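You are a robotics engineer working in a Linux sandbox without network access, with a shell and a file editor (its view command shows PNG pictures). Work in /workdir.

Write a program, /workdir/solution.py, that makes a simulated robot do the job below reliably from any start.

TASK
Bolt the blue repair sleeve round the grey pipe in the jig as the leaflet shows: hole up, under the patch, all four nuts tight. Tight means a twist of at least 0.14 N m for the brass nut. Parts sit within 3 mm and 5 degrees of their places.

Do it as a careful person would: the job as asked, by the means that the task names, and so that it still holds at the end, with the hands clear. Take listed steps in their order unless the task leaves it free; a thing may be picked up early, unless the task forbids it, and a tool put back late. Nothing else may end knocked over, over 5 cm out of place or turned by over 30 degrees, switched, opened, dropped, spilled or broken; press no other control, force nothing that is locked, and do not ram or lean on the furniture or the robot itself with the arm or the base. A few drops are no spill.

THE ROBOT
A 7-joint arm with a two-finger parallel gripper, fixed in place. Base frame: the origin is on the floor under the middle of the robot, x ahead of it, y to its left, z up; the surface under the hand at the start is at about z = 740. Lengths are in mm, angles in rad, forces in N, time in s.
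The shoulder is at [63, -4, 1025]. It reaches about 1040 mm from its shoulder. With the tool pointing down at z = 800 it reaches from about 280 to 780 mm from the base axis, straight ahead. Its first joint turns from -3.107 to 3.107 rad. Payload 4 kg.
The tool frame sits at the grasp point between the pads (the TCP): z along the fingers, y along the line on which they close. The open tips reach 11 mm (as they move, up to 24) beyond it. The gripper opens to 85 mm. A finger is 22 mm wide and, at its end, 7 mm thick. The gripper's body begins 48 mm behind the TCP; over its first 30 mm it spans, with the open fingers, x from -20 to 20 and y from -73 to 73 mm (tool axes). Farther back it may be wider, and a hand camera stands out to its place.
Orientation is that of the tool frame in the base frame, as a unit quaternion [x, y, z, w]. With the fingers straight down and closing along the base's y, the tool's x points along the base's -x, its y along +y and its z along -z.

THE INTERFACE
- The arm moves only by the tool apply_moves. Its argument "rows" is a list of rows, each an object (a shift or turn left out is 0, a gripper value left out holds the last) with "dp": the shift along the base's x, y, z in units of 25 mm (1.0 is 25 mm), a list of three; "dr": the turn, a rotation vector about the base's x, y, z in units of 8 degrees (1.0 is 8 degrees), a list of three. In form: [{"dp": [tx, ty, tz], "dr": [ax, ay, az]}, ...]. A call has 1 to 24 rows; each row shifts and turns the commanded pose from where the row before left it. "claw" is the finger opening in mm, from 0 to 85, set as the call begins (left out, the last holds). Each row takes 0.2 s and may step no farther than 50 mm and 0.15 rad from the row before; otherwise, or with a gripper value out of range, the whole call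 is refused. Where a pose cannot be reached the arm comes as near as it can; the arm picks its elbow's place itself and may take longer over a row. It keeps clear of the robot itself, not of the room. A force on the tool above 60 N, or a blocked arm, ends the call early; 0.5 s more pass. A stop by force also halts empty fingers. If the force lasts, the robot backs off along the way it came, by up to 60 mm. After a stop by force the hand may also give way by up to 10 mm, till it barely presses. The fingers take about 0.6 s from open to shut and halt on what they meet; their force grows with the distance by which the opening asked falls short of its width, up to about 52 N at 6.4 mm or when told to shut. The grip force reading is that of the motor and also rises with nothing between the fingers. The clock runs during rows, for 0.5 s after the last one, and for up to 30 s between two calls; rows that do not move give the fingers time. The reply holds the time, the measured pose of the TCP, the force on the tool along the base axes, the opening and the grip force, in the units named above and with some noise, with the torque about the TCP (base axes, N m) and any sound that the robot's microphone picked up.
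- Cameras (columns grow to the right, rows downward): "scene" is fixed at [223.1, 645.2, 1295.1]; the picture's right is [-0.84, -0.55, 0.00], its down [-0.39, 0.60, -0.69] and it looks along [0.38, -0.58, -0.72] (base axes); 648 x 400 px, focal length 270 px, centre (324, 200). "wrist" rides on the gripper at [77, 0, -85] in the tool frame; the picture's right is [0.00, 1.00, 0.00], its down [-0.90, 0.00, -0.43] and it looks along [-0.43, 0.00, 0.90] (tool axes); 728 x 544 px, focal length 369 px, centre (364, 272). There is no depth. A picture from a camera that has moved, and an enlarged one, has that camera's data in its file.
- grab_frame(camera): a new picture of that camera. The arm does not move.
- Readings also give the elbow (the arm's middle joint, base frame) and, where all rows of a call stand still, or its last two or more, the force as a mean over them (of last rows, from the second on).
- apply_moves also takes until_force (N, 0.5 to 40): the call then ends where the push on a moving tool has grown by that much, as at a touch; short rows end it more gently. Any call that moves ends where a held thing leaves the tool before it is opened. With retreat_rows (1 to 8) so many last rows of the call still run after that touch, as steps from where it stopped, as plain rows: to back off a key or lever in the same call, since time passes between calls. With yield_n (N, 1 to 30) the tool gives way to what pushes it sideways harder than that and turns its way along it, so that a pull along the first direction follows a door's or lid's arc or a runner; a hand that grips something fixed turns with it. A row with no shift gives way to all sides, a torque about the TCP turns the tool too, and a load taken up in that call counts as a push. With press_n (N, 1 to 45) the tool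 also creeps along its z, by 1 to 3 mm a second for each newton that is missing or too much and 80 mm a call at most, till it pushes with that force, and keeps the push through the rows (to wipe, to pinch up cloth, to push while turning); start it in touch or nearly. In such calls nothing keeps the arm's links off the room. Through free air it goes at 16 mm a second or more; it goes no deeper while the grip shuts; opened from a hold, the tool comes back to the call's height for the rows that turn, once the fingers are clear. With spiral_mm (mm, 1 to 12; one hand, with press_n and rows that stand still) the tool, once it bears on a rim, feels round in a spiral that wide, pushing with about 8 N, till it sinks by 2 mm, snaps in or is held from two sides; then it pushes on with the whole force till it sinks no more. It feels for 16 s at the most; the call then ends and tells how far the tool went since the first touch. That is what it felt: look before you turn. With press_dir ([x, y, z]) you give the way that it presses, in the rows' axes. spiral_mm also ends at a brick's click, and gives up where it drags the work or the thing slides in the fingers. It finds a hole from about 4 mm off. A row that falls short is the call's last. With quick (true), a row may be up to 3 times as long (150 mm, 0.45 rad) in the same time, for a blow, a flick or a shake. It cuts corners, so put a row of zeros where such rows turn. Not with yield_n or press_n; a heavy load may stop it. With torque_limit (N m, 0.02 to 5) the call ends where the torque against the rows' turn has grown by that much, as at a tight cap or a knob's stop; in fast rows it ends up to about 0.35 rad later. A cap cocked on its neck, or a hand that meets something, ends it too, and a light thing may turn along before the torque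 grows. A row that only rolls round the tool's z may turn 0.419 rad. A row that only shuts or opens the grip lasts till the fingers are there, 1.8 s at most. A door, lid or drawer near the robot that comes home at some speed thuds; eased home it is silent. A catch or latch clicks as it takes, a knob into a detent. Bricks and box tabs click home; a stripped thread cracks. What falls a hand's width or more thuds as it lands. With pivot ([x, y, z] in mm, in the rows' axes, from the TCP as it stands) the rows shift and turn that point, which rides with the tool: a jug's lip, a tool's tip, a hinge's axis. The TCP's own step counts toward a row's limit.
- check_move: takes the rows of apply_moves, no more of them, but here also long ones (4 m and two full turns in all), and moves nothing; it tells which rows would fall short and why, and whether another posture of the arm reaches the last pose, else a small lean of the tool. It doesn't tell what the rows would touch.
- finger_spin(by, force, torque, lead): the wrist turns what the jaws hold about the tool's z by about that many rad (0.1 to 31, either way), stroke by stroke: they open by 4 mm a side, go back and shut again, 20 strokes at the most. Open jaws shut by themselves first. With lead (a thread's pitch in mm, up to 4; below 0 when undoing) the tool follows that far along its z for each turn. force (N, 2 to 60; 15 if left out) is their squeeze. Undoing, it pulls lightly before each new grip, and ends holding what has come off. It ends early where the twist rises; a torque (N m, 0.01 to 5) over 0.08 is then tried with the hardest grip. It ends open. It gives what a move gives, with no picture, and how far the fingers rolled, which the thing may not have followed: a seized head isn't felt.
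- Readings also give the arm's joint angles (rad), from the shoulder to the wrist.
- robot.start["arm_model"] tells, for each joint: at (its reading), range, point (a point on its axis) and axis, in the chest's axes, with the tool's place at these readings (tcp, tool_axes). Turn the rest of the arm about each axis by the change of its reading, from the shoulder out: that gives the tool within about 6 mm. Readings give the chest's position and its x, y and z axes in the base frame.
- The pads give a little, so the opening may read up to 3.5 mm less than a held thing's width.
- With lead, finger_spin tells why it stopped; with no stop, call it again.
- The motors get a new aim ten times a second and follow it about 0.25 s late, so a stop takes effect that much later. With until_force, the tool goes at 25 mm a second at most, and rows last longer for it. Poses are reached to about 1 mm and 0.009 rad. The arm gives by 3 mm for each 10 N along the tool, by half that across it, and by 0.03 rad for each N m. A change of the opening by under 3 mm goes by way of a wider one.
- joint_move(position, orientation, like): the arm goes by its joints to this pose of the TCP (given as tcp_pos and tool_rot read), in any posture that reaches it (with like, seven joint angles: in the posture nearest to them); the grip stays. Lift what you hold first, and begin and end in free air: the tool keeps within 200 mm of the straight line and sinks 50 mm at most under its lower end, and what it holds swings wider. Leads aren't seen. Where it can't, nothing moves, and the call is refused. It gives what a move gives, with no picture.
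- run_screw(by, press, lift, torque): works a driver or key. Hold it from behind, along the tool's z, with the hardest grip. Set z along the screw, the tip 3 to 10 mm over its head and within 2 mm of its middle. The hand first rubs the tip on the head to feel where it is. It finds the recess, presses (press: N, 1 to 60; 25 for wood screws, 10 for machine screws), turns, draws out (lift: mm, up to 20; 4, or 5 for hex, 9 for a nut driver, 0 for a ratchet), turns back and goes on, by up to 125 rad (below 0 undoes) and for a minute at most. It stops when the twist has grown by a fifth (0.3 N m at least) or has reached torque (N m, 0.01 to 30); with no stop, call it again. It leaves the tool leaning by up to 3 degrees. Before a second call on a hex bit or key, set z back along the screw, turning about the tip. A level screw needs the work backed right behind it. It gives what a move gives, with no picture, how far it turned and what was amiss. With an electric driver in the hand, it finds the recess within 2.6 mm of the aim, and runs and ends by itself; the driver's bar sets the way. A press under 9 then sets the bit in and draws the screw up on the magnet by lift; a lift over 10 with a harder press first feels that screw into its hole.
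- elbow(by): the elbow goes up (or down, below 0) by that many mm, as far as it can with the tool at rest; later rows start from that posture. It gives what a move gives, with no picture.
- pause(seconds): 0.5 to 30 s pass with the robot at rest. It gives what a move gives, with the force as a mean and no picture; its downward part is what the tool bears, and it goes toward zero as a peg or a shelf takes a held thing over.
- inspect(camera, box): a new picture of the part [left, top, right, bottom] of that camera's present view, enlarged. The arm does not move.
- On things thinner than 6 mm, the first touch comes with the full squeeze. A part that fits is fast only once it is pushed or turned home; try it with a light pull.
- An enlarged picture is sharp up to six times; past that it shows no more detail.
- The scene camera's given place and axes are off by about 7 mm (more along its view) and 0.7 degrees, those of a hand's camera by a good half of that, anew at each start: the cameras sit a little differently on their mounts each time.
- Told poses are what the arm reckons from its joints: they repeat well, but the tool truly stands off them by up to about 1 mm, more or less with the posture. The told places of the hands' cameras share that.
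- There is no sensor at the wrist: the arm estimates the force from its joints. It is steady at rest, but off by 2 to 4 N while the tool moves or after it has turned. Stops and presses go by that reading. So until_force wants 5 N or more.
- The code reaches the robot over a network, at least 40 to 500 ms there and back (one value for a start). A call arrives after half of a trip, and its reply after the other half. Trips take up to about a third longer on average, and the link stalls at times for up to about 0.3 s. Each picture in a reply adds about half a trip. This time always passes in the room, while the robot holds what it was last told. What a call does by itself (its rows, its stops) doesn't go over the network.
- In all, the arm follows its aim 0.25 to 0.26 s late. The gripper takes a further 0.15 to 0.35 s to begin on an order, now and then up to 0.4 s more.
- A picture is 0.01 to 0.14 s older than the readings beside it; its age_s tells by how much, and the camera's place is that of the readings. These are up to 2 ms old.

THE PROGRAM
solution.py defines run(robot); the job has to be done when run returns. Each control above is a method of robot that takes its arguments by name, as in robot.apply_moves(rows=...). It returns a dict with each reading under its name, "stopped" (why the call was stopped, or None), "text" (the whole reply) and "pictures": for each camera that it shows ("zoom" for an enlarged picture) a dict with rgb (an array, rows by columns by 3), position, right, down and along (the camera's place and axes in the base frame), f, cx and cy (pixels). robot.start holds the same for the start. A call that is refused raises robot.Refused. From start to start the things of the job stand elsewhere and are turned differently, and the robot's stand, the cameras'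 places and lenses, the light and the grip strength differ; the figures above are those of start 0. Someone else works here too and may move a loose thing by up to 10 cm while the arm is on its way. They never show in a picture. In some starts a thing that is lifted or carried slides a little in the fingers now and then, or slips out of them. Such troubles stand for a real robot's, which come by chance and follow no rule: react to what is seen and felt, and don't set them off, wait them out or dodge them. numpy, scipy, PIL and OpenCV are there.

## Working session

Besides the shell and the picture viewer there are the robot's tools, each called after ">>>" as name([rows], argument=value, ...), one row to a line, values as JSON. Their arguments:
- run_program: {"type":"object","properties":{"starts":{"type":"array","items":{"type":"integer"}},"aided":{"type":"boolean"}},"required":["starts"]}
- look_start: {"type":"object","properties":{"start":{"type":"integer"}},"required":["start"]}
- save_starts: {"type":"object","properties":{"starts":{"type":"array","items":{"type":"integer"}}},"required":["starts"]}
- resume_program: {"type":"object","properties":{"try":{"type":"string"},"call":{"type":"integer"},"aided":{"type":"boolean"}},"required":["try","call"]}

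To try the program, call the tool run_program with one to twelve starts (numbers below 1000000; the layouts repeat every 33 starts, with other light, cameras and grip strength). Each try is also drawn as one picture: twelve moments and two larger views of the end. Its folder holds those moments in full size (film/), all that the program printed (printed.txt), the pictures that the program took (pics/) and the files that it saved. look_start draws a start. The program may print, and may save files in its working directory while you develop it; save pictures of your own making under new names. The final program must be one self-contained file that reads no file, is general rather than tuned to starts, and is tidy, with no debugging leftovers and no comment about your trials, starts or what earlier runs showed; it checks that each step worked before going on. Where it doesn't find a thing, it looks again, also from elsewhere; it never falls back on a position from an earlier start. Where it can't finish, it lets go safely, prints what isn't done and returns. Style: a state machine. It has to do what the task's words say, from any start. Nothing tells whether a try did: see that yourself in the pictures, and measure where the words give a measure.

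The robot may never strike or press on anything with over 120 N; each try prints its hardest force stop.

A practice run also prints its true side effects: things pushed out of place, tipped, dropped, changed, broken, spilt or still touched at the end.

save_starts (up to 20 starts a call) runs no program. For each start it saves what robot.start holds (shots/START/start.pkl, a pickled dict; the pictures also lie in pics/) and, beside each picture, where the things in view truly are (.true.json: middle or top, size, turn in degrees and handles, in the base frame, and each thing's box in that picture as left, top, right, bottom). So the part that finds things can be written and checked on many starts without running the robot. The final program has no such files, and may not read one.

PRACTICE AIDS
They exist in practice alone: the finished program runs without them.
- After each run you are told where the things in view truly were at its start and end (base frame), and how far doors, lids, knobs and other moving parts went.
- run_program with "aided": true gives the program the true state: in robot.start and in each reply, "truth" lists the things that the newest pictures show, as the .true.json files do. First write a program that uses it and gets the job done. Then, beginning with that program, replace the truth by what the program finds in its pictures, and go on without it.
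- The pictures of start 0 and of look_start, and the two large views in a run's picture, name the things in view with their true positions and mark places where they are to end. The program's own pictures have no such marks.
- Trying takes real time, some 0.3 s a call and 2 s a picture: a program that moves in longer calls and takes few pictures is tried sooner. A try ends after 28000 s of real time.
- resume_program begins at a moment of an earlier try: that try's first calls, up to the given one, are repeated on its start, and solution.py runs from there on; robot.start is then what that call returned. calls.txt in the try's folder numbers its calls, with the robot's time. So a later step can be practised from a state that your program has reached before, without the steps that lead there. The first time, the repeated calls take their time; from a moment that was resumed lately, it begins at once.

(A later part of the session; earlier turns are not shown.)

>>> run_program(starts=[165,166,168,170,172,176,178,180,184,185], aided=true)

```text
start 165: the program ran to its end; ended at 1478 s after 591 calls; force stops 0; side effects: none; picture: runs/014_start165/film.png
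truly, at the start (base frame, mm): studded lower shell middle [441.0, 131.0, 766.0], turned 142.0 degrees; holed grey pipe middle [416.0, 508.0, 753.0], turned 15.0 degrees; rubber patch middle [408.0, 389.0, 748.0], turned 34.0 degrees; arched upper shell middle [585.0, 101.0, 750.0], turned -78.0 degrees; thick washer middle [516.0, 374.0, 767.0], turned -82.0 degrees; thick washer middle [521.0, 334.0, 767.0], turned -82.0 degrees; thick washer middle [527.0, 295.0, 767.0], turned -82.0 degrees; thick washer middle [533.0, 255.0, 767.0], turned -82.0 degrees; brass nut middle [476.0, 368.0, 771.0], turned -82.0 degrees; brass nut middle [482.0, 328.0, 771.0], turned -82.0 degrees; brass nut middle [488.0, 289.0, 771.0], turned -82.0 degrees; brass nut middle [493.0, 249.0, 771.0], turned -82.0 degrees; purple drip tube middle [379.0, 550.0, 744.0]; purple plug middle [481.0, 558.0, 747.0], turned -72.0 degrees; peg board middle [504.0, 312.0, 755.0], turned -82.0 degrees
truly, at the end (base frame, mm): studded lower shell middle [605.0, 281.0, 776.0], turned 91.0 degrees; holed grey pipe middle [605.0, 280.0, 772.0], turned -90.0 degrees; arched upper shell middle [604.0, 281.0, 782.0], turned -89.0 degrees; thick washer middle [635.0, 297.0, 793.0], turned -73.0 degrees; thick washer middle [574.0, 263.0, 793.0], turned -88.0 degrees; thick washer middle [635.0, 264.0, 793.0], turned -95.0 degrees; thick washer middle [574.0, 297.0, 793.0], turned -96.0 degrees; brass nut middle [635.0, 298.0, 806.0], turned -32.0 degrees; brass nut middle [574.0, 263.0, 806.0], turned 0.0 degrees; brass nut middle [635.0, 264.0, 806.0], turned -31.0 degrees; brass nut middle [574.0, 297.0, 806.0], turned -45.0 degrees; peg board middle [503.0, 312.0, 755.0], turned -83.0 degrees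; tee socket wrench middle [715.0, 88.0, 808.0], turned -81.0 degrees; wrench block middle [715.0, 88.0, 760.0], turned -81.0 degrees; pipe rest middle [545.0, 512.0, 752.0], turned 21.0 degrees; sleeve leaflet middle [897.0, 312.0, 873.0], turned -91.0 degrees
washers: the washer 1 has left the fingers
washers: the washer 2 has left the fingers
washers: the washer 3 has left the fingers
washers: the washer 4 has left the fingers
washers: the fingers did not close on the washer 4
washers: the arm stopped (stopped in row 16: the held thing left the tool; the commanded pose is now the measured one)
nuts: the nut 1 has left the fingers
nuts: the nut 2 has left the fingers
nuts: the nut 3 has left the fingers
nuts: the nut 4 has left the fingers

start 166: the program ran to its end; ended at 1448 s after 658 calls; force stops 0; side effects: none; picture: runs/014_start166/film.png
truly, at the start (base frame, mm): studded lower shell middle [396.0, 80.0, 766.0], turned -40.0 degrees; holed grey pipe middle [455.0, 219.0, 753.0], turned 87.0 degrees; rubber patch middle [371.0, 385.0, 748.0], turned -68.0 degrees; arched upper shell middle [558.0, 60.0, 750.0], turned -180.0 degrees; thick washer middle [421.0, 288.0, 767.0], turned -112.0 degrees; thick washer middle [407.0, 251.0, 767.0], turned -112.0 degrees; thick washer middle [392.0, 214.0, 767.0], turned -112.0 degrees; thick washer middle [377.0, 177.0, 767.0], turned -112.0 degrees; brass nut middle [384.0, 303.0, 771.0], turned -112.0 degrees; brass nut middle [370.0, 266.0, 771.0], turned -112.0 degrees; brass nut middle [355.0, 229.0, 771.0], turned -112.0 degrees; brass nut middle [340.0, 191.0, 771.0], turned -112.0 degrees; peg board middle [381.0, 240.0, 755.0], turned -112.0 degrees; purple drip tube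 middle [412.0, 514.0, 744.0]; purple plug middle [511.0, 490.0, 747.0], turned -90.0 degrees; orange drip tube middle [412.0, 606.0, 744.0]
truly, at the end (base frame, mm): studded lower shell middle [555.0, 230.0, 776.0], turned -90.0 degrees; holed grey pipe middle [555.0, 231.0, 772.0], turned 90.0 degrees; rubber patch middle [555.0, 231.0, 780.0], turned -90.0 degrees; arched upper shell middle [556.0, 231.0, 782.0], turned -91.0 degrees; thick washer middle [586.0, 247.0, 793.0], turned -153.0 degrees; thick washer middle [525.0, 213.0, 793.0], turned -92.0 degrees; thick washer middle [586.0, 213.0, 793.0], turned -136.0 degrees; thick washer middle [525.0, 247.0, 793.0], turned 91.0 degrees; brass nut middle [586.0, 247.0, 806.0], turned -17.0 degrees; brass nut middle [525.0, 213.0, 806.0], turned -47.0 degrees; brass nut middle [586.0, 213.0, 806.0], turned 14.0 degrees; brass nut middle [525.0, 247.0, 806.0], turned -46.0 degrees; tee socket wrench middle [656.0, 80.0, 808.0], turned -74.0 degrees; peg board middle [381.0, 240.0, 755.0], turned -112.0 degrees; wrench block middle [656.0, 80.0, 760.0], turned -74.0 degrees; pipe rest middle [560.0, 430.0, 752.0], turned 0.0 degrees
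washers: the washer 1 has left the fingers
washers: the washer 2 has left the fingers
washers: the washer 3 has left the fingers
washers: the washer 4 has left the fingers
washers: the arm stopped (out of reach)
recover: the arm stopped (out of reach)
nuts: the nut 1 has left the fingers
nuts: the nut 2 has left the fingers
nuts: the arm stopped (stopped in row 10: the held thing left the tool; the commanded pose is now the measured one)
nuts: the nut 3 has left the fingers
nuts: the arm stopped (stopped in row 7: the held thing left the tool; the commanded pose is now the measured one)
nuts: the nut 4 has left the fingers

start 168: the program ran to its end; ended at 2135 s after 849 calls; force stops 0; side effects: none; picture: runs/014_start168/film.png
truly, at the start (base frame, mm): studded lower shell middle [599.0, 126.0, 766.0], turned 160.0 degrees; holed grey pipe middle [577.0, 280.0, 753.0], turned 103.0 degrees; rubber patch middle [805.0, 343.0, 748.0], turned -145.0 degrees; arched upper shell middle [700.0, 98.0, 750.0], turned -170.0 degrees; thick washer middle [518.0, 357.0, 767.0], turned -90.0 degrees; thick washer middle [518.0, 317.0, 767.0], turned -90.0 degrees; thick washer middle [518.0, 277.0, 767.0], turned -90.0 degrees; thick washer middle [518.0, 237.0, 767.0], turned -90.0 degrees; brass nut middle [478.0, 357.0, 771.0], turned -90.0 degrees; brass nut middle [478.0, 317.0, 771.0], turned -90.0 degrees; brass nut middle [478.0, 277.0, 771.0], turned -90.0 degrees; brass nut middle [478.0, 237.0, 771.0], turned -90.0 degrees; tee socket wrench middle [824.0, 77.0, 808.0], turned -74.0 degrees; wrench block middle [824.0, 77.0, 760.0], turned -74.0 degrees; peg board middle [498.0, 297.0, 755.0], turned -90.0 degrees
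truly, at the end (base frame, mm): studded lower shell middle [704.0, 280.0, 776.0], turned 90.0 degrees; holed grey pipe middle [705.0, 279.0, 772.0], turned 90.0 degrees; arched upper shell middle [705.0, 279.0, 782.0], turned -90.0 degrees; thick washer middle [735.0, 296.0, 793.0], turned -69.0 degrees; thick washer middle [674.0, 263.0, 793.0], turned 135.0 degrees; thick washer middle [735.0, 263.0, 793.0], turned -69.0 degrees; thick washer middle [674.0, 296.0, 793.0], turned -94.0 degrees; brass nut middle [735.0, 297.0, 806.0], turned 44.0 degrees; brass nut middle [674.0, 263.0, 806.0], turned -31.0 degrees; brass nut middle [735.0, 263.0, 806.0], turned 29.0 degrees; brass nut middle [674.0, 297.0, 806.0], turned -17.0 degrees; peg board middle [498.0, 297.0, 755.0], turned -90.0 degrees; tee socket wrench middle [824.0, 77.0, 808.0], turned -74.0 degrees; pipe rest middle [710.0, 480.0, 752.0], turned 0.0 degrees; wrench block middle [824.0, 77.0, 760.0], turned -74.0 degrees; sleeve leaflet middle [977.0, 368.0, 873.0], turned -95.0 degrees
washers: the washer 1 has left the fingers
washers: the washer 2 has left the fingers
washers: the arm stopped (stopped in row 3: the held thing left the tool; the commanded pose is now the measured one)
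washers: the arm stopped (stopped in row 3: the held thing left the tool; the commanded pose is now the measured one)
washers: the fingers did not close on the washer 2
washers: the arm stopped (stopped in row 3: the held thing left the tool; the commanded pose is now the measured one)
washers: the fingers did not close on the washer 2
washers: the arm stopped (stopped in row 3: the held thing left the tool; the commanded pose is now the measured one)
washers: the fingers did not close on the washer 2
washers: the washer 3 has left the fingers
washers: the washer 4 has left the fingers
nuts: the nut 1 has left the fingers
nuts: the nut 2 has left the fingers
nuts: the nut 3 has left the fingers
nuts: the nut 4 has left the fingers
nuts: the fingers did not close on the nut 4
nuts: the fingers did not close on the nut 4
nuts: the fingers did not close on the nut 4

start 170: the program ran to its end; ended at 1892 s after 784 calls; force stops 0; side effects: none; picture: runs/014_start170/film.png
truly, at the start (base frame, mm): studded lower shell middle [597.0, 62.0, 766.0], turned -50.0 degrees; holed grey pipe middle [495.0, 455.0, 753.0], turned 105.0 degrees; rubber patch middle [477.0, 398.0, 748.0], turned 97.0 degrees; arched upper shell middle [792.0, 283.0, 750.0], turned 11.0 degrees; thick washer middle [557.0, 286.0, 767.0], turned -94.0 degrees; thick washer middle [554.0, 246.0, 767.0], turned -94.0 degrees; thick washer middle [551.0, 206.0, 767.0], turned -94.0 degrees; thick washer middle [548.0, 167.0, 767.0], turned -94.0 degrees; brass nut middle [517.0, 289.0, 771.0], turned -94.0 degrees; brass nut middle [514.0, 249.0, 771.0], turned -94.0 degrees; brass nut middle [511.0, 209.0, 771.0], turned -94.0 degrees; brass nut middle [508.0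, 169.0, 771.0], turned -94.0 degrees; peg board middle [532.0, 228.0, 755.0], turned -94.0 degrees; tee socket wrench middle [735.0, 49.0, 808.0], turned -103.0 degrees; wrench block middle [735.0, 49.0, 760.0], turned -103.0 degrees
truly, at the end (base frame, mm): studded lower shell middle [705.0, 230.0, 776.0], turned -90.0 degrees; holed grey pipe middle [705.0, 231.0, 772.0], turned 90.0 degrees; arched upper shell middle [705.0, 229.0, 782.0], turned 90.0 degrees; thick washer middle [736.0, 246.0, 793.0], turned -105.0 degrees; thick washer middle [675.0, 213.0, 793.0], turned -113.0 degrees; thick washer middle [736.0, 212.0, 793.0], turned -101.0 degrees; thick washer middle [675.0, 247.0, 793.0], turned -82.0 degrees; brass nut middle [736.0, 247.0, 806.0], turned -60.0 degrees; brass nut middle [675.0, 213.0, 806.0], turned -151.0 degrees; brass nut middle [736.0, 213.0, 806.0], turned -106.0 degrees; brass nut middle [675.0, 247.0, 806.0], turned -16.0 degrees; tee socket wrench middle [735.0, 49.0, 808.0], turned -103.0 degrees; peg board middle [532.0, 228.0, 755.0], turned -94.0 degrees; wrench block middle [735.0, 49.0, 760.0], turned -103.0 degrees; pipe rest middle [710.0, 430.0, 752.0], turned 0.0 degrees; sleeve leaflet middle [975.0, 227.0, 873.0], turned -95.0 degrees
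upper_shell: the upper shell has left the fingers
washers: the washer 1 has left the fingers
washers: the washer 1 has left the fingers
washers: the fingers did not close on the washer 1
washers: the washer 2 has left the fingers
washers: the washer 3 has left the fingers
washers: the washer 4 has left the fingers
washers: the fingers did not close on the washer 4
washers: the fingers did not close on the washer 4
washers: the arm stopped (stopped in row 15: the held thing left the tool; the commanded pose is now the measured one)
washers: the arm stopped (stopped in row 3: the held thing left the tool; the commanded pose is now the measured one)
washers: the arm stopped (stopped in row 4: the held thing left the tool; the commanded pose is now the measured one)
nuts: the nut 1 has left the fingers
nuts: the nut 2 has left the fingers
nuts: the fingers did not close on the nut 2
nuts: the nut 3 has left the fingers
nuts: the arm stopped (stopped in row 10: the held thing left the tool; the commanded pose is now the measured one)
nuts: the nut 4 has left the fingers

start 172: the program ran to its end; ended at 2135 s after 863 calls; force stops 1, the hardest at 60 N; side effects: none; picture: runs/014_start172/film.png
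truly, at the start (base frame, mm): studded lower shell middle [564.0, 184.0, 766.0], turned 1.0 degrees; holed grey pipe middle [523.0, 589.0, 768.0], turned -144.0 degrees; rubber patch middle [485.0, 555.0, 748.0], turned -90.0 degrees; arched upper shell middle [651.0, 157.0, 750.0], turned 164.0 degrees; thick washer middle [515.0, 440.0, 767.0], turned -90.0 degrees; thick washer middle [515.0, 400.0, 767.0], turned -90.0 degrees; thick washer middle [515.0, 360.0, 767.0], turned -90.0 degrees; thick washer middle [515.0, 320.0, 767.0], turned -90.0 degrees; brass nut middle [475.0, 440.0, 771.0], turned -90.0 degrees; brass nut middle [475.0, 400.0, 771.0], turned -90.0 degrees; brass nut middle [475.0, 360.0, 771.0], turned -90.0 degrees; brass nut middle [475.0, 320.0, 771.0], turned -90.0 degrees; peg board middle [495.0, 380.0, 755.0], turned -90.0 degrees
truly, at the end (base frame, mm): studded lower shell middle [655.0, 380.0, 776.0], turned 90.0 degrees; holed grey pipe middle [655.0, 379.0, 772.0], turned -90.0 degrees; arched upper shell middle [655.0, 379.0, 782.0], turned 90.0 degrees; thick washer middle [676.0, 432.0, 751.0], turned -141.0 degrees; thick washer middle [625.0, 363.0, 793.0], turned -108.0 degrees; thick washer middle [685.0, 363.0, 793.0], turned -8.0 degrees; thick washer middle [625.0, 396.0, 793.0], turned -35.0 degrees; brass nut middle [474.0, 441.0, 771.0], turned -89.0 degrees; brass nut middle [624.0, 363.0, 806.0], turned -31.0 degrees; brass nut middle [685.0, 363.0, 806.0], turned -166.0 degrees; brass nut middle [624.0, 397.0, 806.0], turned -62.0 degrees; peg board middle [495.0, 381.0, 755.0], turned -89.0 degrees; tee socket wrench middle [745.0, 185.0, 808.0], turned -90.0 degrees; pipe rest middle [660.0, 580.0,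 752.0], turned 0.0 degrees; sleeve leaflet middle [904.0, 380.0, 873.0], turned -90.0 degrees; wrench block middle [745.0, 185.0, 760.0], turned -90.0 degrees
washers: the washer 1 has left the fingers
washers: the fingers did not close on the washer 1
washers: the arm stopped (stopped in row 3: the held thing left the tool; the commanded pose is now the measured one)
washers: the washer 2 has left the fingers
washers: the fingers did not close on the washer 2
washers: the fingers did not close on the washer 2
washers: the fingers did not close on the washer 2
washers: the washer 3 has left the fingers
washers: the washer 4 has left the fingers
washers: the fingers did not close on the washer 4
washers: the fingers did not close on the washer 4
washers: the fingers did not close on the washer 4
washers: the fingers did not close on the washer 4
washers: the arm stopped (stopped in row 8: the held thing left the tool; the commanded pose is now the measured one)
washers: no grip on the washer 4 is free
washers: no grip on the washer 4 is free
Not done: fitting the washer 4, fitting the nut 1, fitting the nut 2, fitting the nut 3, fitting the nut 4, tightening the nut 1, tightening the nut 2, tightening the nut 3, tightening the nut 4
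nuts: the nut 1 has left the fingers
nuts: the fingers did not close on the nut 1
nuts: the fingers did not close on the nut 1
nuts: the fingers did not close on the nut 1
nuts: the fingers met something on their way to the nut 1
nuts: the nut 2 has left the fingers
nuts: the nut 2 is not where it was seen
nuts: the nut 3 has left the fingers

start 176: the program ran to its end; ended at 776 s after 320 calls; force stops 0; side effects: none; picture: runs/014_start176/film.png
truly, at the start (base frame, mm): studded lower shell middle [396.0, 1.0, 766.0], turned -145.0 degrees; holed grey pipe middle [504.0, 405.0, 758.0], turned -83.0 degrees; rubber patch middle [391.0, 310.0, 748.0], turned 150.0 degrees; arched upper shell middle [539.0, -9.0, 750.0], turned -112.0 degrees; thick washer middle [462.0, 231.0, 767.0], turned -88.0 degrees; thick washer middle [463.0, 191.0, 767.0], turned -88.0 degrees; thick washer middle [464.0, 151.0, 767.0], turned -88.0 degrees; thick washer middle [465.0, 111.0, 767.0], turned -88.0 degrees; brass nut middle [423.0, 190.0, 771.0], turned -88.0 degrees; brass nut middle [424.0, 150.0, 771.0], turned -88.0 degrees; brass nut middle [425.0, 110.0, 771.0], turned -88.0 degrees; tee socket wrench middle [650.0, 19.0, 808.0], turned -94.0 degrees; wrench block middle [650.0, 19.0, 760.0], turned -94.0 degrees; peg board middle [444.0, 171.0, 755.0], turned -88.0 degrees; sleeve leaflet middle [834.0, 158.0, 873.0], turned -81.0 degrees
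truly, at the end (base frame, mm): studded lower shell middle [555.0, 180.0, 776.0], turned -90.0 degrees; holed grey pipe middle [555.0, 180.0, 772.0], turned -90.0 degrees; rubber patch middle [484.0, 209.0, 766.0], turned 61.0 degrees; arched upper shell middle [539.0, -9.0, 750.0], turned -112.0 degrees; thick washer middle [462.0, 231.0, 767.0], turned -88.0 degrees; thick washer middle [463.0, 191.0, 767.0], turned -92.0 degrees; thick washer middle [464.0, 151.0, 767.0], turned -88.0 degrees; thick washer middle [465.0, 111.0, 767.0], turned -88.0 degrees; brass nut middle [422.0, 230.0, 771.0], turned -88.0 degrees; brass nut middle [423.0, 190.0, 771.0], turned -88.0 degrees; brass nut middle [424.0, 150.0, 771.0], turned -88.0 degrees; brass nut middle [425.0, 110.0, 771.0], turned -88.0 degrees; peg board middle [444.0, 171.0, 755.0], turned -88.0 degrees; tee socket wrench middle [650.0, 19.0, 808.0], turned -94.0 degrees; pipe rest middle [516.0, 368.0, 752.0], turned 21.0 degrees; wrench block middle [650.0, 19.0, 760.0], turned -94.0 degrees
patch: the arm stopped (stopped in row 12: the held thing left the tool; the commanded pose is now the measured one)
recover: the patch is not to be found
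recover: the patch is not to be found
recover: the patch is not to be found
Not done: fitting the patch, fitting the upper shell, fitting the washer 1, fitting the washer 2, fitting the washer 3, fitting the washer 4, fitting the nut 1, fitting the nut 2, fitting the nut 3, fitting the nut 4, tightening the nut 1, tightening the nut 2, tightening the nut 3, tightening the nut 4

start 178: the program ran to its end; ended at 1592 s after 611 calls; force stops 0; side effects: none; picture: runs/014_start178/film.png
truly, at the start (base frame, mm): studded lower shell middle [426.0, 104.0, 766.0], turned 49.0 degrees; holed grey pipe middle [592.0, 337.0, 763.0], turned -164.0 degrees; rubber patch middle [437.0, 493.0, 748.0], turned -177.0 degrees; arched upper shell middle [560.0, 97.0, 750.0], turned 55.0 degrees; thick washer middle [435.0, 430.0, 767.0], turned -89.0 degrees; thick washer middle [436.0, 390.0, 767.0], turned -89.0 degrees; thick washer middle [437.0, 350.0, 767.0], turned -89.0 degrees; thick washer middle [438.0, 310.0, 767.0], turned -89.0 degrees; brass nut middle [395.0, 429.0, 771.0], turned -89.0 degrees; brass nut middle [396.0, 389.0, 771.0], turned -89.0 degrees; brass nut middle [397.0, 349.0, 771.0], turned -89.0 degrees; brass nut middle [398.0, 309.0, 771.0], turned -89.0 degrees; tee socket wrench middle [661.0, 71.0, 808.0], turned -95.0 degrees; wrench block middle [661.0, 71.0, 760.0], turned -95.0 degrees; peg board middle [416.0, 370.0, 755.0], turned -89.0 degrees
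truly, at the end (base frame, mm): studded lower shell middle [605.0, 280.0, 776.0], turned 90.0 degrees; holed grey pipe middle [605.0, 281.0, 772.0], turned 90.0 degrees; arched upper shell middle [605.0, 280.0, 782.0], turned 89.0 degrees; thick washer middle [636.0, 297.0, 793.0], turned -114.0 degrees; thick washer middle [575.0, 263.0, 793.0], turned -120.0 degrees; thick washer middle [636.0, 263.0, 793.0], turned 97.0 degrees; thick washer middle [575.0, 298.0, 793.0], turned -119.0 degrees; brass nut middle [636.0, 297.0, 806.0], turned -46.0 degrees; brass nut middle [575.0, 263.0, 806.0], turned -31.0 degrees; brass nut middle [636.0, 263.0, 806.0], turned -1.0 degrees; brass nut middle [575.0, 297.0, 806.0], turned -1.0 degrees; tee socket wrench middle [661.0, 71.0, 808.0], turned -95.0 degrees; peg board middle [416.0, 372.0, 755.0], turned -89.0 degrees; pipe rest middle [610.0, 482.0, 752.0], turned -1.0 degrees; wrench block middle [661.0, 71.0, 760.0], turned -95.0 degrees; sleeve leaflet middle [873.0, 337.0, 873.0], turned -91.0 degrees
washers: the washer 1 has left the fingers
washers: the washer 2 has left the fingers
washers: the washer 3 has left the fingers
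washers: the washer 4 has left the fingers
nuts: the arm stopped (stopped in row 9: the held thing left the tool; the commanded pose is now the measured one)
nuts: the fingers did not close on the nut 1
nuts: the fingers did not close on the nut 1
nuts: the fingers did not close on the nut 1
nuts: the nut 2 has left the fingers
nuts: the nut 3 has left the fingers
nuts: the nut 4 has left the fingers

start 180: the program ran to its end; ended at 1301 s after 588 calls; force stops 0; side effects: none; picture: runs/014_start180/film.png
truly, at the start (base frame, mm): studded lower shell middle [453.0, 116.0, 766.0], turned 106.0 degrees; holed grey pipe middle [751.0, 312.0, 753.0], turned -94.0 degrees; rubber patch middle [678.0, 602.0, 748.0], turned 179.0 degrees; arched upper shell middle [560.0, 126.0, 750.0], turned -85.0 degrees; thick washer middle [547.0, 430.0, 767.0], turned -86.0 degrees; thick washer middle [550.0, 390.0, 767.0], turned -86.0 degrees; thick washer middle [552.0, 350.0, 767.0], turned -86.0 degrees; thick washer middle [555.0, 310.0, 767.0], turned -86.0 degrees; brass nut middle [507.0, 427.0, 771.0], turned -86.0 degrees; brass nut middle [510.0, 387.0, 771.0], turned -86.0 degrees; brass nut middle [512.0, 347.0, 771.0], turned -86.0 degrees; brass nut middle [515.0, 307.0, 771.0], turned -86.0 degrees; tee socket wrench middle [662.0, 158.0, 808.0], turned -81.0 degrees; peg board middle [531.0, 369.0, 755.0], turned -86.0 degrees; wrench block middle [662.0, 158.0, 760.0], turned -81.0 degrees
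truly, at the end (base frame, mm): studded lower shell middle [655.0, 330.0, 776.0], turned -90.0 degrees; holed grey pipe middle [655.0, 330.0, 772.0], turned 90.0 degrees; arched upper shell middle [655.0, 330.0, 782.0], turned -91.0 degrees; thick washer middle [625.0, 314.0, 793.0], turned -60.0 degrees; thick washer middle [686.0, 347.0, 793.0], turned -83.0 degrees; thick washer middle [625.0, 347.0, 793.0], turned -131.0 degrees; thick washer middle [685.0, 313.0, 793.0], turned -85.0 degrees; brass nut middle [625.0, 313.0, 806.0], turned -16.0 degrees; brass nut middle [686.0, 347.0, 806.0], turned -30.0 degrees; brass nut middle [625.0, 347.0, 806.0], turned 59.0 degrees; brass nut middle [686.0, 313.0, 806.0], turned -167.0 degrees; tee socket wrench middle [662.0, 158.0, 808.0], turned -81.0 degrees; peg board middle [527.0, 370.0, 755.0], turned -85.0 degrees; wrench block middle [662.0, 158.0, 760.0], turned -81.0 degrees; pipe rest middle [660.0, 530.0, 752.0], turned 0.0 degrees; sleeve leaflet middle [937.0, 348.0, 873.0], turned -81.0 degrees
lower_shell: the arm stopped (stopped in row 4: the held thing left the tool; the commanded pose is now the measured one)
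washers: the washer 1 has left the fingers
washers: the washer 2 has left the fingers
washers: the washer 3 has left the fingers
washers: the washer 4 has left the fingers
nuts: the nut 1 has left the fingers
nuts: the nut 2 has left the fingers
nuts: the nut 3 has left the fingers
nuts: the nut 4 has left the fingers

start 184: the program ran to its end; ended at 1270 s after 577 calls; force stops 0; side effects: none; picture: runs/014_start184/film.png
truly, at the start (base frame, mm): studded lower shell middle [533.0, 86.0, 766.0], turned 65.0 degrees; holed grey pipe middle [621.0, 497.0, 753.0], turned 173.0 degrees; rubber patch middle [509.0, 438.0, 748.0], turned -162.0 degrees; arched upper shell middle [647.0, 43.0, 750.0], turned -33.0 degrees; thick washer middle [490.0, 364.0, 767.0], turned -66.0 degrees; thick washer middle [506.0, 328.0, 767.0], turned -66.0 degrees; thick washer middle [522.0, 291.0, 767.0], turned -66.0 degrees; thick washer middle [538.0, 254.0, 767.0], turned -66.0 degrees; brass nut middle [454.0, 348.0, 771.0], turned -66.0 degrees; brass nut middle [470.0, 312.0, 771.0], turned -66.0 degrees; brass nut middle [486.0, 275.0, 771.0], turned -66.0 degrees; brass nut middle [502.0, 238.0, 771.0], turned -66.0 degrees; tee socket wrench middle [745.0, 35.0, 808.0], turned -90.0 degrees; wrench block middle [745.0, 35.0, 760.0], turned -90.0 degrees
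truly, at the end (base frame, mm): studded lower shell middle [655.0, 230.0, 776.0], turned 90.0 degrees; holed grey pipe middle [655.0, 232.0, 772.0], turned 90.0 degrees; arched upper shell middle [656.0, 231.0, 782.0], turned -90.0 degrees; thick washer middle [686.0, 247.0, 793.0], turned -74.0 degrees; thick washer middle [625.0, 214.0, 793.0], turned -13.0 degrees; thick washer middle [685.0, 213.0, 793.0], turned 79.0 degrees; thick washer middle [625.0, 248.0, 793.0], turned 14.0 degrees; brass nut middle [686.0, 247.0, 806.0], turned -16.0 degrees; brass nut middle [625.0, 214.0, 806.0], turned -15.0 degrees; brass nut middle [686.0, 213.0, 806.0], turned -1.0 degrees; brass nut middle [625.0, 248.0, 806.0], turned -1.0 degrees; tee socket wrench middle [745.0, 35.0, 808.0], turned -90.0 degrees; peg board middle [496.0, 301.0, 755.0], turned -67.0 degrees; pipe rest middle [660.0, 430.0, 752.0], turned 0.0 degrees; sleeve leaflet middle [903.0, 218.0, 873.0], turned -93.0 degrees; wrench block middle [745.0, 35.0, 760.0], turned -90.0 degrees
washers: the washer 1 has left the fingers
washers: the washer 2 has left the fingers
washers: the washer 2 has left the fingers
washers: the washer 3 has left the fingers
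washers: the fingers did not close on the washer 3
washers: the washer 4 has left the fingers
nuts: the nut 1 has left the fingers
nuts: the nut 2 has left the fingers
nuts: the nut 3 has left the fingers
nuts: the nut 4 has left the fingers

start 185: the program ran to its end; ended at 3396 s after 1274 calls; force stops 0; side effects: none; picture: runs/014_start185/film.png
truly, at the start (base frame, mm): studded lower shell middle [546.0, 36.0, 766.0], turned -92.0 degrees; holed grey pipe middle [710.0, 229.0, 770.0], turned -1.0 degrees; rubber patch middle [626.0, 360.0, 748.0], turned -166.0 degrees; arched upper shell middle [683.0, 51.0, 750.0], turned -61.0 degrees; thick washer middle [552.0, 377.0, 767.0], turned -91.0 degrees; thick washer middle [552.0, 337.0, 767.0], turned -91.0 degrees; thick washer middle [551.0, 297.0, 767.0], turned -91.0 degrees; thick washer middle [551.0, 257.0, 767.0], turned -91.0 degrees; brass nut middle [512.0, 378.0, 771.0], turned -91.0 degrees; brass nut middle [512.0, 338.0, 771.0], turned -91.0 degrees; brass nut middle [511.0, 298.0, 771.0], turned -91.0 degrees; brass nut middle [511.0, 258.0, 771.0], turned -91.0 degrees; peg board middle [531.0, 318.0, 755.0], turned -91.0 degrees
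truly, at the end (base frame, mm): studded lower shell middle [705.0, 230.0, 776.0], turned -90.0 degrees; holed grey pipe middle [705.0, 231.0, 772.0], turned -90.0 degrees; arched upper shell middle [705.0, 230.0, 782.0], turned -90.0 degrees; thick washer middle [731.0, 282.0, 751.0], turned 57.0 degrees; thick washer middle [675.0, 213.0, 793.0], turned -98.0 degrees; thick washer middle [735.0, 247.0, 793.0], turned -132.0 degrees; thick washer middle [675.0, 247.0, 793.0], turned -115.0 degrees; brass nut middle [736.0, 247.0, 806.0], turned -16.0 degrees; brass nut middle [675.0, 213.0, 806.0], turned -16.0 degrees; brass nut middle [511.0, 298.0, 771.0], turned -91.0 degrees; brass nut middle [675.0, 247.0, 806.0], turned -32.0 degrees; peg board middle [532.0, 318.0, 755.0], turned -91.0 degrees; tee socket wrench middle [827.0, 16.0, 808.0], turned -93.0 degrees; pipe rest middle [710.0, 431.0, 752.0], turned -1.0 degrees; sleeve leaflet middle [970.0, 321.0, 873.0], turned -92.0 degrees; purple plug middle [661.0, 490.0, 747.0], turned -90.0 degrees
lower_shell: the arm stopped (stopped in row 3: the held thing left the tool; the commanded pose is now the measured one)
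upper_shell: the arm stopped (stopped in row 7: the held thing left the tool; the commanded pose is now the measured one)
washers: the washer 1 has left the fingers
washers: the washer 2 has left the fingers
washers: the washer 2 is not to be found
washers: the washer 2 is not to be found
washers: the washer 2 is not to be found
Not done: fitting the washer 2, fitting the washer 3, fitting the washer 4, fitting the nut 1, fitting the nut 2, fitting the nut 3, fitting the nut 4, tightening the nut 1, tightening the nut 2, tightening the nut 3, tightening the nut 4
washers: the washer 3 has left the fingers
washers: the washer 4 has left the fingers
washers: the arm stopped (stopped in row 3: the held thing left the tool; the commanded pose is now the measured one)
washers: the fingers did not close on the washer 4
washers: the fingers did not close on the washer 4
nuts: the nut 1 has left the fingers
nuts: the nut 3 has left the fingers
nuts: the nut 4 has left the fingers
```

```bash
cd /workdir; ls; wc -l src/*.py; cat build.sh; cat K.sh; cat L.sh; ls dev; ls -d *try* runs* 2>/dev/null | head
```

```text
K.sh
L.sh
build.sh
dev
mont.py
pics
runs
shots
solution.py
src
start0
tru.py
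  225 src/a_geometry.py
  249 src/b_parts.py
  499 src/c_vision.py
  167 src/d_arm.py
   61 src/e_grips.py
  248 src/f_bench.py
  236 src/g_hand.py
  300 src/h_job.py
 1985 total
#!/bin/bash
# build.sh [dev files...]: dev/sol.py is always the plain concatenation; solution.py gets the dev files appended
cd /workdir; cat src/[a-z]_*.py > dev/sol.py; cat dev/sol.py "$@" > solution.py; python3 -c "import ast;ast.parse(open('solution.py').read())"
#!/bin/bash
# K.sh run from to : very compact log between two patterns
/workdir/L.sh $1 | sed -n "/$2/,/$3/p" | grep -v "^PLAN.*NONE\|^=====\|^STUD\|TEXT\|HOLD-FAIL.*\[\]" | sed 's/ off \[[^]]*\]//; s/ moved \[[^]]*\] \[[^]]*\]//; s/ hold \[[^]]*\]//; s/ goal.*//; s/ yaw [-0-9.]*//; s/washer /w/; s/nut /n/; s/\([0-9][0-9]\)\.[0-9]\b/\1/g; s/ z \[ *-*0\. *-*0\. -1\.\]//; s/truth/T/; s/tilt /t/g; s/True/+/; s/False/-/' | uniq | cut -c1-130
#!/bin/bash
# L.sh run [all] : compact log
if [ -n "$2" ]; then cat /workdir/runs/$1/log.txt; else grep -v "^  #" /workdir/runs/$1/log.txt; fi | sed 's/apply_moves //; s/  */ /g; s/\.0,/,/g; s/\.0\]/]/g; s/ {.mean force.*//; s/ [0-9.]*s$//; s/ T \[[^]]*\]//' | cut -c1-200
S.sh
base0.py
bias.py
data.py
ed.py
f_small.py
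geo.py
hooks.py
hooks2.py
jt.py
layouts.py
m_all.py
m_fin.py
m_jig.py
o1.txt
o2.txt
r_small.py
s12.py
s14.py
sc.py
short.py
show.py
sol.py
t1.py
t2.py
t_all.py
t_cal.py
t_credit.py
t_credit2.py
t_det.py
t_fall.py
t_hold.py
t_pipe.py
t_plan.py
t_roll.py
t_seam.py
t_small.py
tools.py
x1.py
x2.py
x3.py
x4.py
x5.py
x6.py
runs
```

```bash
cd /workdir; cat src/f_bench.py
```

```text
# ---------------------------------------------------------------- what is where

FAINT, LIKELY, SURE, CLEAR = 0.1, 0.25, 0.42, 0.55
WORKSPACE = [(340, -40), (820, 720)]


def sure(name):
    """The score at which a thing is taken to be there; the grey pipe hardly stands out from the bench."""
    return SURE - 0.04 * (name == "pipe")


class Bench:
    """Knows where things are, by looking at them, and takes the hand past them."""

    def __init__(self, arm):
        self.arm = arm
        self.level = 740.0
        self.places = {}
        self.missing = {}
        self.pegged = {}
        self.chart = None
        self.held = None
        self.in_hand = None

    def others(self, *names):
        return [(shape_of(name), place) for name, place in self.places.items() if name not in (*names, self.held)]

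    def around(self, name, place=None):
        """The bench and the other things, or those of them that are near enough to a place to hide some of it."""
        things = self.others(name, "backdrop")
        return [(BENCH, shift(z=self.level))] + [it for it in things if place is None or distance(place, it[1]) < 220]

    def note(self, name, place):
        """Notes a thing's place; what is on the pegs goes with them, and the backdrop stays behind every thing."""
        self.places[name] = upright(name, place)
        self.missing.pop(name, None)
        if name == "peg board":
            self.places.update({piece: place @ on_board for piece, on_board in self.pegged.items()})
        while "backdrop" in self.places and self.gap(name, "backdrop", 4) < 4:
            backdrop, along = self.places["backdrop"], wrap(yaw_of(place) - np.pi / 2, np.pi)
            if name == "pipe" and abs(along) < 15 * DEG:
                backdrop = about(place[:3, 3], (along - yaw_of(backdrop)) * Z) @ backdrop
            self.places["backdrop"] = backdrop @ shift(1)

    def gap(self, name, other, limit):
        return clearance(*([(shape_of(it), self.places[it])] for it in (name, other)), limit)

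    def doubt(self, name, *whereabouts):
        """Forgets where a thing is; it will be sought at its last place, or at and between the given ones."""
        if name in self.places:
            last = self.places.pop(name)
            self.missing[name] = whereabouts or [last]

    def travel(self, target, opening=None):
        """Takes the hand to the target: high when it is empty, slowly and not far up when it carries a part."""
        def clear(tool):
            load = [(shape_of(self.held), tool @ self.in_hand)] if self.held else []
            hand = hand_at(tool, max(opening or 0, self.arm.opening))
            return lowest(load) > self.level + 28 and clearance(hand + load, self.others(), 14) >= 14

        for height in range(60 if self.held else 150, 300, 10):
            way = self.arm.sweep(target, self.level + height, 26 if self.held else 38)
            if all(map(clear, way)):
                break
        steps = int(distance(way[-1], target) / (12 if self.held else 25)) + 1
        way += [raised(target, height) for height in np.linspace(way[-1][2, 3] - target[2, 3], 0, steps + 1)[1:]]
        self.arm.fly(map(self.arm.within_reach, way), **({} if opening is None else {"claw": float(opening)}))

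    def home(self):
        """Goes up, and then by the joints to the usual posture, over the near corner of the bench."""
        arm = self.arm
        start = arm.viewpoint(np.array([490, 60, self.level]), 70 * DEG, 380)
        arm.follow([raised(arm.aim, max(start[2, 3] - arm.aim[2, 3], 0))])
        arm.call("joint_move", position=start[:3, 3].tolist(), like=[0.1, 0.5, 0, 1.4, 0, 1.3, 1.2],
                 orientation=Rotation.from_matrix(start[:3, :3]).as_quat().tolist())

    def view(self, spot, roll, away, points=None):
        self.travel(self.arm.viewpoint(np.array(spot, float), roll * DEG, away), FULLY_OPEN)
        return self.arm.look(points)

    def sides(self):
        """Three rolls of the hand, for looks from all round, beginning with the nearest."""
        return np.array([120, 0, -120]) * (1 if self.arm.roll() > 0 else -1)

    def look_round(self, points):
        away = np.clip(1.1 * np.ptp(points, axis=0).max(), 250, 380)
        return [self.view((points.min(0) + points.max(0)) / 2, roll, away, points) for roll in self.sides()]

    def scan(self, roll):
        """Pictures of all the bench within reach, out along its near side and back along its far side."""
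        near = [self.view((490, y, self.level), roll, 380) for y in (60, 250, 440, 630)]
        return near + [self.view((680, y, self.level), roll - 170, 380) for y in (600, 430, 260, 90)]

    def detect(self, name, views, spots=WORKSPACE, margin=0, least=LIKELY):
        """The poses, best first, at which the views show the thing within the margin of the box round the spots."""
        detector = detect_large if name in FACES else detect_fallen
        found = detector(kind_of(name), views, self.level, spots, margin, self.around(name))
        poses = []
        for score, place in sorted(found, key=score_of, reverse=True):
            if score > least and all(distance(place, other) > 6 for other in poses):
                poses.append(place)
        return poses

    def survey(self, roll):
        """Finds the jig, calibrates the camera on it, and notes what else the pictures show."""
        self.places, self.pegged = {}, {}
        views = self.scan(roll)
        self.arm.register(views)
        self.arm.mount.balance(views)
        views += self.settle_jig(views)
        for name in ("peg board", "wrench", "pipe rest"):
            for place in self.detect(name, views)[:1]:
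                self.note(name, place)
        for name in ("lower shell", "upper shell", "pipe", "patch"):
            any(self.examine(name, place) for place in self.detect(name, views)[:3])
        self.find("pipe")
        self.read_pegs(views)
        jig = self.places["jig"]
        back = max(apply(place, shape.wire)[:, 0].max() for shape, place in self.others("wrench"))
        self.places["backdrop"] = shift(max(jig[0, 3] + 120, back + 15), jig[1, 3], self.level)
        self.chart = Chart(views, self.level, [place[:3, 3] for _, place in self.others("backdrop")], 60)

    def settle_jig(self, views):
        """Notes the jig and the bench's level; gives the close views that this took."""
        for jig in self.detect("jig", views, least=FAINT)[:1]:
            jig = calibrate(jig, best_views(SHAPES["jig"], jig, views, 4))
            pocket, close = apply(jig, list(product((-37, 37), (-29, 29), [14]))), []
            for roll in self.sides():
                close += [self.view(jig[:3, 3] + 15 * Z, roll, 235), self.arm.look(pocket)]
            jig = calibrate(jig, close)
            if agreement(SHAPES["jig"], [jig], close)[0] > LIKELY:
                self.level, self.places["jig"] = jig[2, 3], jig
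                return close[::2]
        raise Trouble("the jig is not to be seen")

    def read_pegs(self, views):
        """Notes which row of pegs bears the washers, and which the nuts."""
        board = self.find("peg board")
        near = best_views(SHAPES["peg board"], board, views, 4)

        def row(names, side):
            return {name: flat(x, 20 * side, PEG_SHOULDER + standing(name), np.pi / 2) for name, x in zip(names, PEGS)}

        def washers_in(side):
            return sum(agreement(SHAPES["washer"], [board @ peg], near)[0] for peg in row(WASHERS, side).values())

        side = max(SIDES, key=washers_in)
        self.pegged = {**row(WASHERS, side), **row(NUTS, -side)}
        self.note("peg board", board)

    def close_up(self, name, place):
        return self.arm.look(apply(place, shape_of(name).wire))

    def confirm(self, name, guess, spread):
        """Whether a close look from here shows the thing near the guess; if so, its place is noted."""
        views, others = [self.close_up(name, guess)], self.around(name, guess)
        score, place = credit(kind_of(name), recognise(shape_of(name), guess, views, spread, others), views, others)
        if score > sure(name):
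            self.note(name, place)
        return score > sure(name)

    def verify(self, name, guess, spread):
        """Confirms a thing, or else finds out where it is."""
        if not self.confirm(name, guess, spread):
            self.doubt(name)
            self.find(name)

    def hidden(self, name, place):
        """Whether other things would hide much of a thing at that place from here."""
        eye = (self.arm.tool @ self.arm.mount.pose)[:3, 3]
        return np.mean(sight(eye, apply(place, shape_of(name).wire), self.around(name, place)) < 1) > 0.4

    def examine(self, name, guess):
        """Confirms a thing with close looks from three sides, which also tell its height and how it lies."""
        kind, shape, others = kind_of(name), shape_of(name), self.around(name, guess)
        views = self.look_round(apply(guess, shape.wire))
        across, up = (7, 9) if name in PARTS else (7, 0.2) if name in FACES else (4, 4)
        found = [credit(kind, locate(shape, guess, views, others, across, up), views, others)]
        if score_of(found[0]) < CLEAR and kind in STANCES:
            found += detect_fallen(kind, views, self.level, [guess[:3, 3]], 15, others)
            closer = recognise(shape, max(found, key=score_of)[1], views, leeway(shape, 3, 3, 3), others, rounds=8)
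            found.append(credit(kind, (closer[0] - 0.03, closer[1]), views, others))
        score, place = max(found, key=score_of)
        if score > sure(name):
            self.note(name, place)
        return score > sure(name)

    def onto_stud(self, goal):
        """A goal on a stud, shifted to where that stud shows from here: the sleeve has play in its pocket."""
        stud = shift(*goal[:2, 3], self.level + PLATE_TOP)
        view = self.arm.look(apply(stud, [STUD_TOP * Z]))
        others = self.around("lower shell", goal) + [(shape_of(self.held), view.hand @ self.in_hand)]
        spread = np.array([2.5, 2.5, 0, 0, 0, 0])
        score, place = fit(STUD, home_in(STUD, stud, [view], spread, others), [view], spread / 3, others)
        return shift(*(place - stud)[:2, 3]) @ goal if score > SURE else goal

    def find(self, name):
        """The place of a thing; if that is not known, it is sought where it was last, round there, and all over."""
        if name in self.places:
            return self.places[name]
        if name in self.pegged:
            self.doubt("peg board")
            self.find("peg board")
            if distance(self.places[name], self.missing[name][0]) > 3:
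                return self.places[name]
            del self.places[name], self.pegged[name]
        for guess in self.guesses(name):
            if self.examine(name, guess):
                return self.places[name]
        raise Stuck(f"the {name} is not to be found")

    def guesses(self, name):
        """Yields ever more far-fetched places for a missing thing, taking new pictures as needed."""
        def search(spots, margin, least):
            corners = [(*spot + s * margin * way, self.level + 10) for spot, s, way in product(spots, SIDES, np.eye(2))]
            return self.detect(name, self.look_round(np.array(corners)), spots, margin, least)[:3]

        def as_before(place):
            turned = whereabouts and abs(wrap(yaw_of(place) - yaw_of(whereabouts[0]))) > np.pi / 2
            return place @ turn(np.pi * Z) if turned else place

        whereabouts = self.missing.get(name, [])
        spots = [place[:2, 3] for place in whereabouts]
        if len(whereabouts) == 1:
            yield whereabouts[0]
        if name in FACES:
            yield from map(as_before, search(spots, 130, FAINT) if spots else [])
            yield from map(as_before, self.detect(name, self.scan(40), least=FAINT)[:3])
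        else:
            way = np.linspace(spots[0], spots[-1], 5)
            squares = np.unique(np.clip(way[1] + list(product(range(-260, 261, 130), repeat=2)), *WORKSPACE), axis=0)
            for square in sorted(squares, key=lambda spot: np.linalg.norm(way - spot, axis=1).mean())[:13]:
                yield from search([square], 75, SURE - 0.1)

    def bare_places(self, name):
        """Poses in which a part would lie on bare bench, with room round it and within easy reach."""
        length, width = 2 * shape_of(name).bounds[1][:2] + 30
        bare = self.chart.mean(bareness)
        awkward = ramp(np.abs(np.linalg.norm((self.chart.points - self.arm.shoulder)[..., :2], axis=2) - 520), 70, 270)

        def merit(yaw):
            return self.chart.under(bare, length, width, yaw) - awkward / 2

        peaks = self.chart.peaks(merit, np.arange(0, 180, 15) * DEG, 12, (15, 15, 50 * DEG))
        places = [flat(x, y, self.level + standing(name), yaw) for x, y, yaw in peaks]
        return [place for place in places if clearance([(shape_of(name), place)], self.others(name), 6) >= 6]
```

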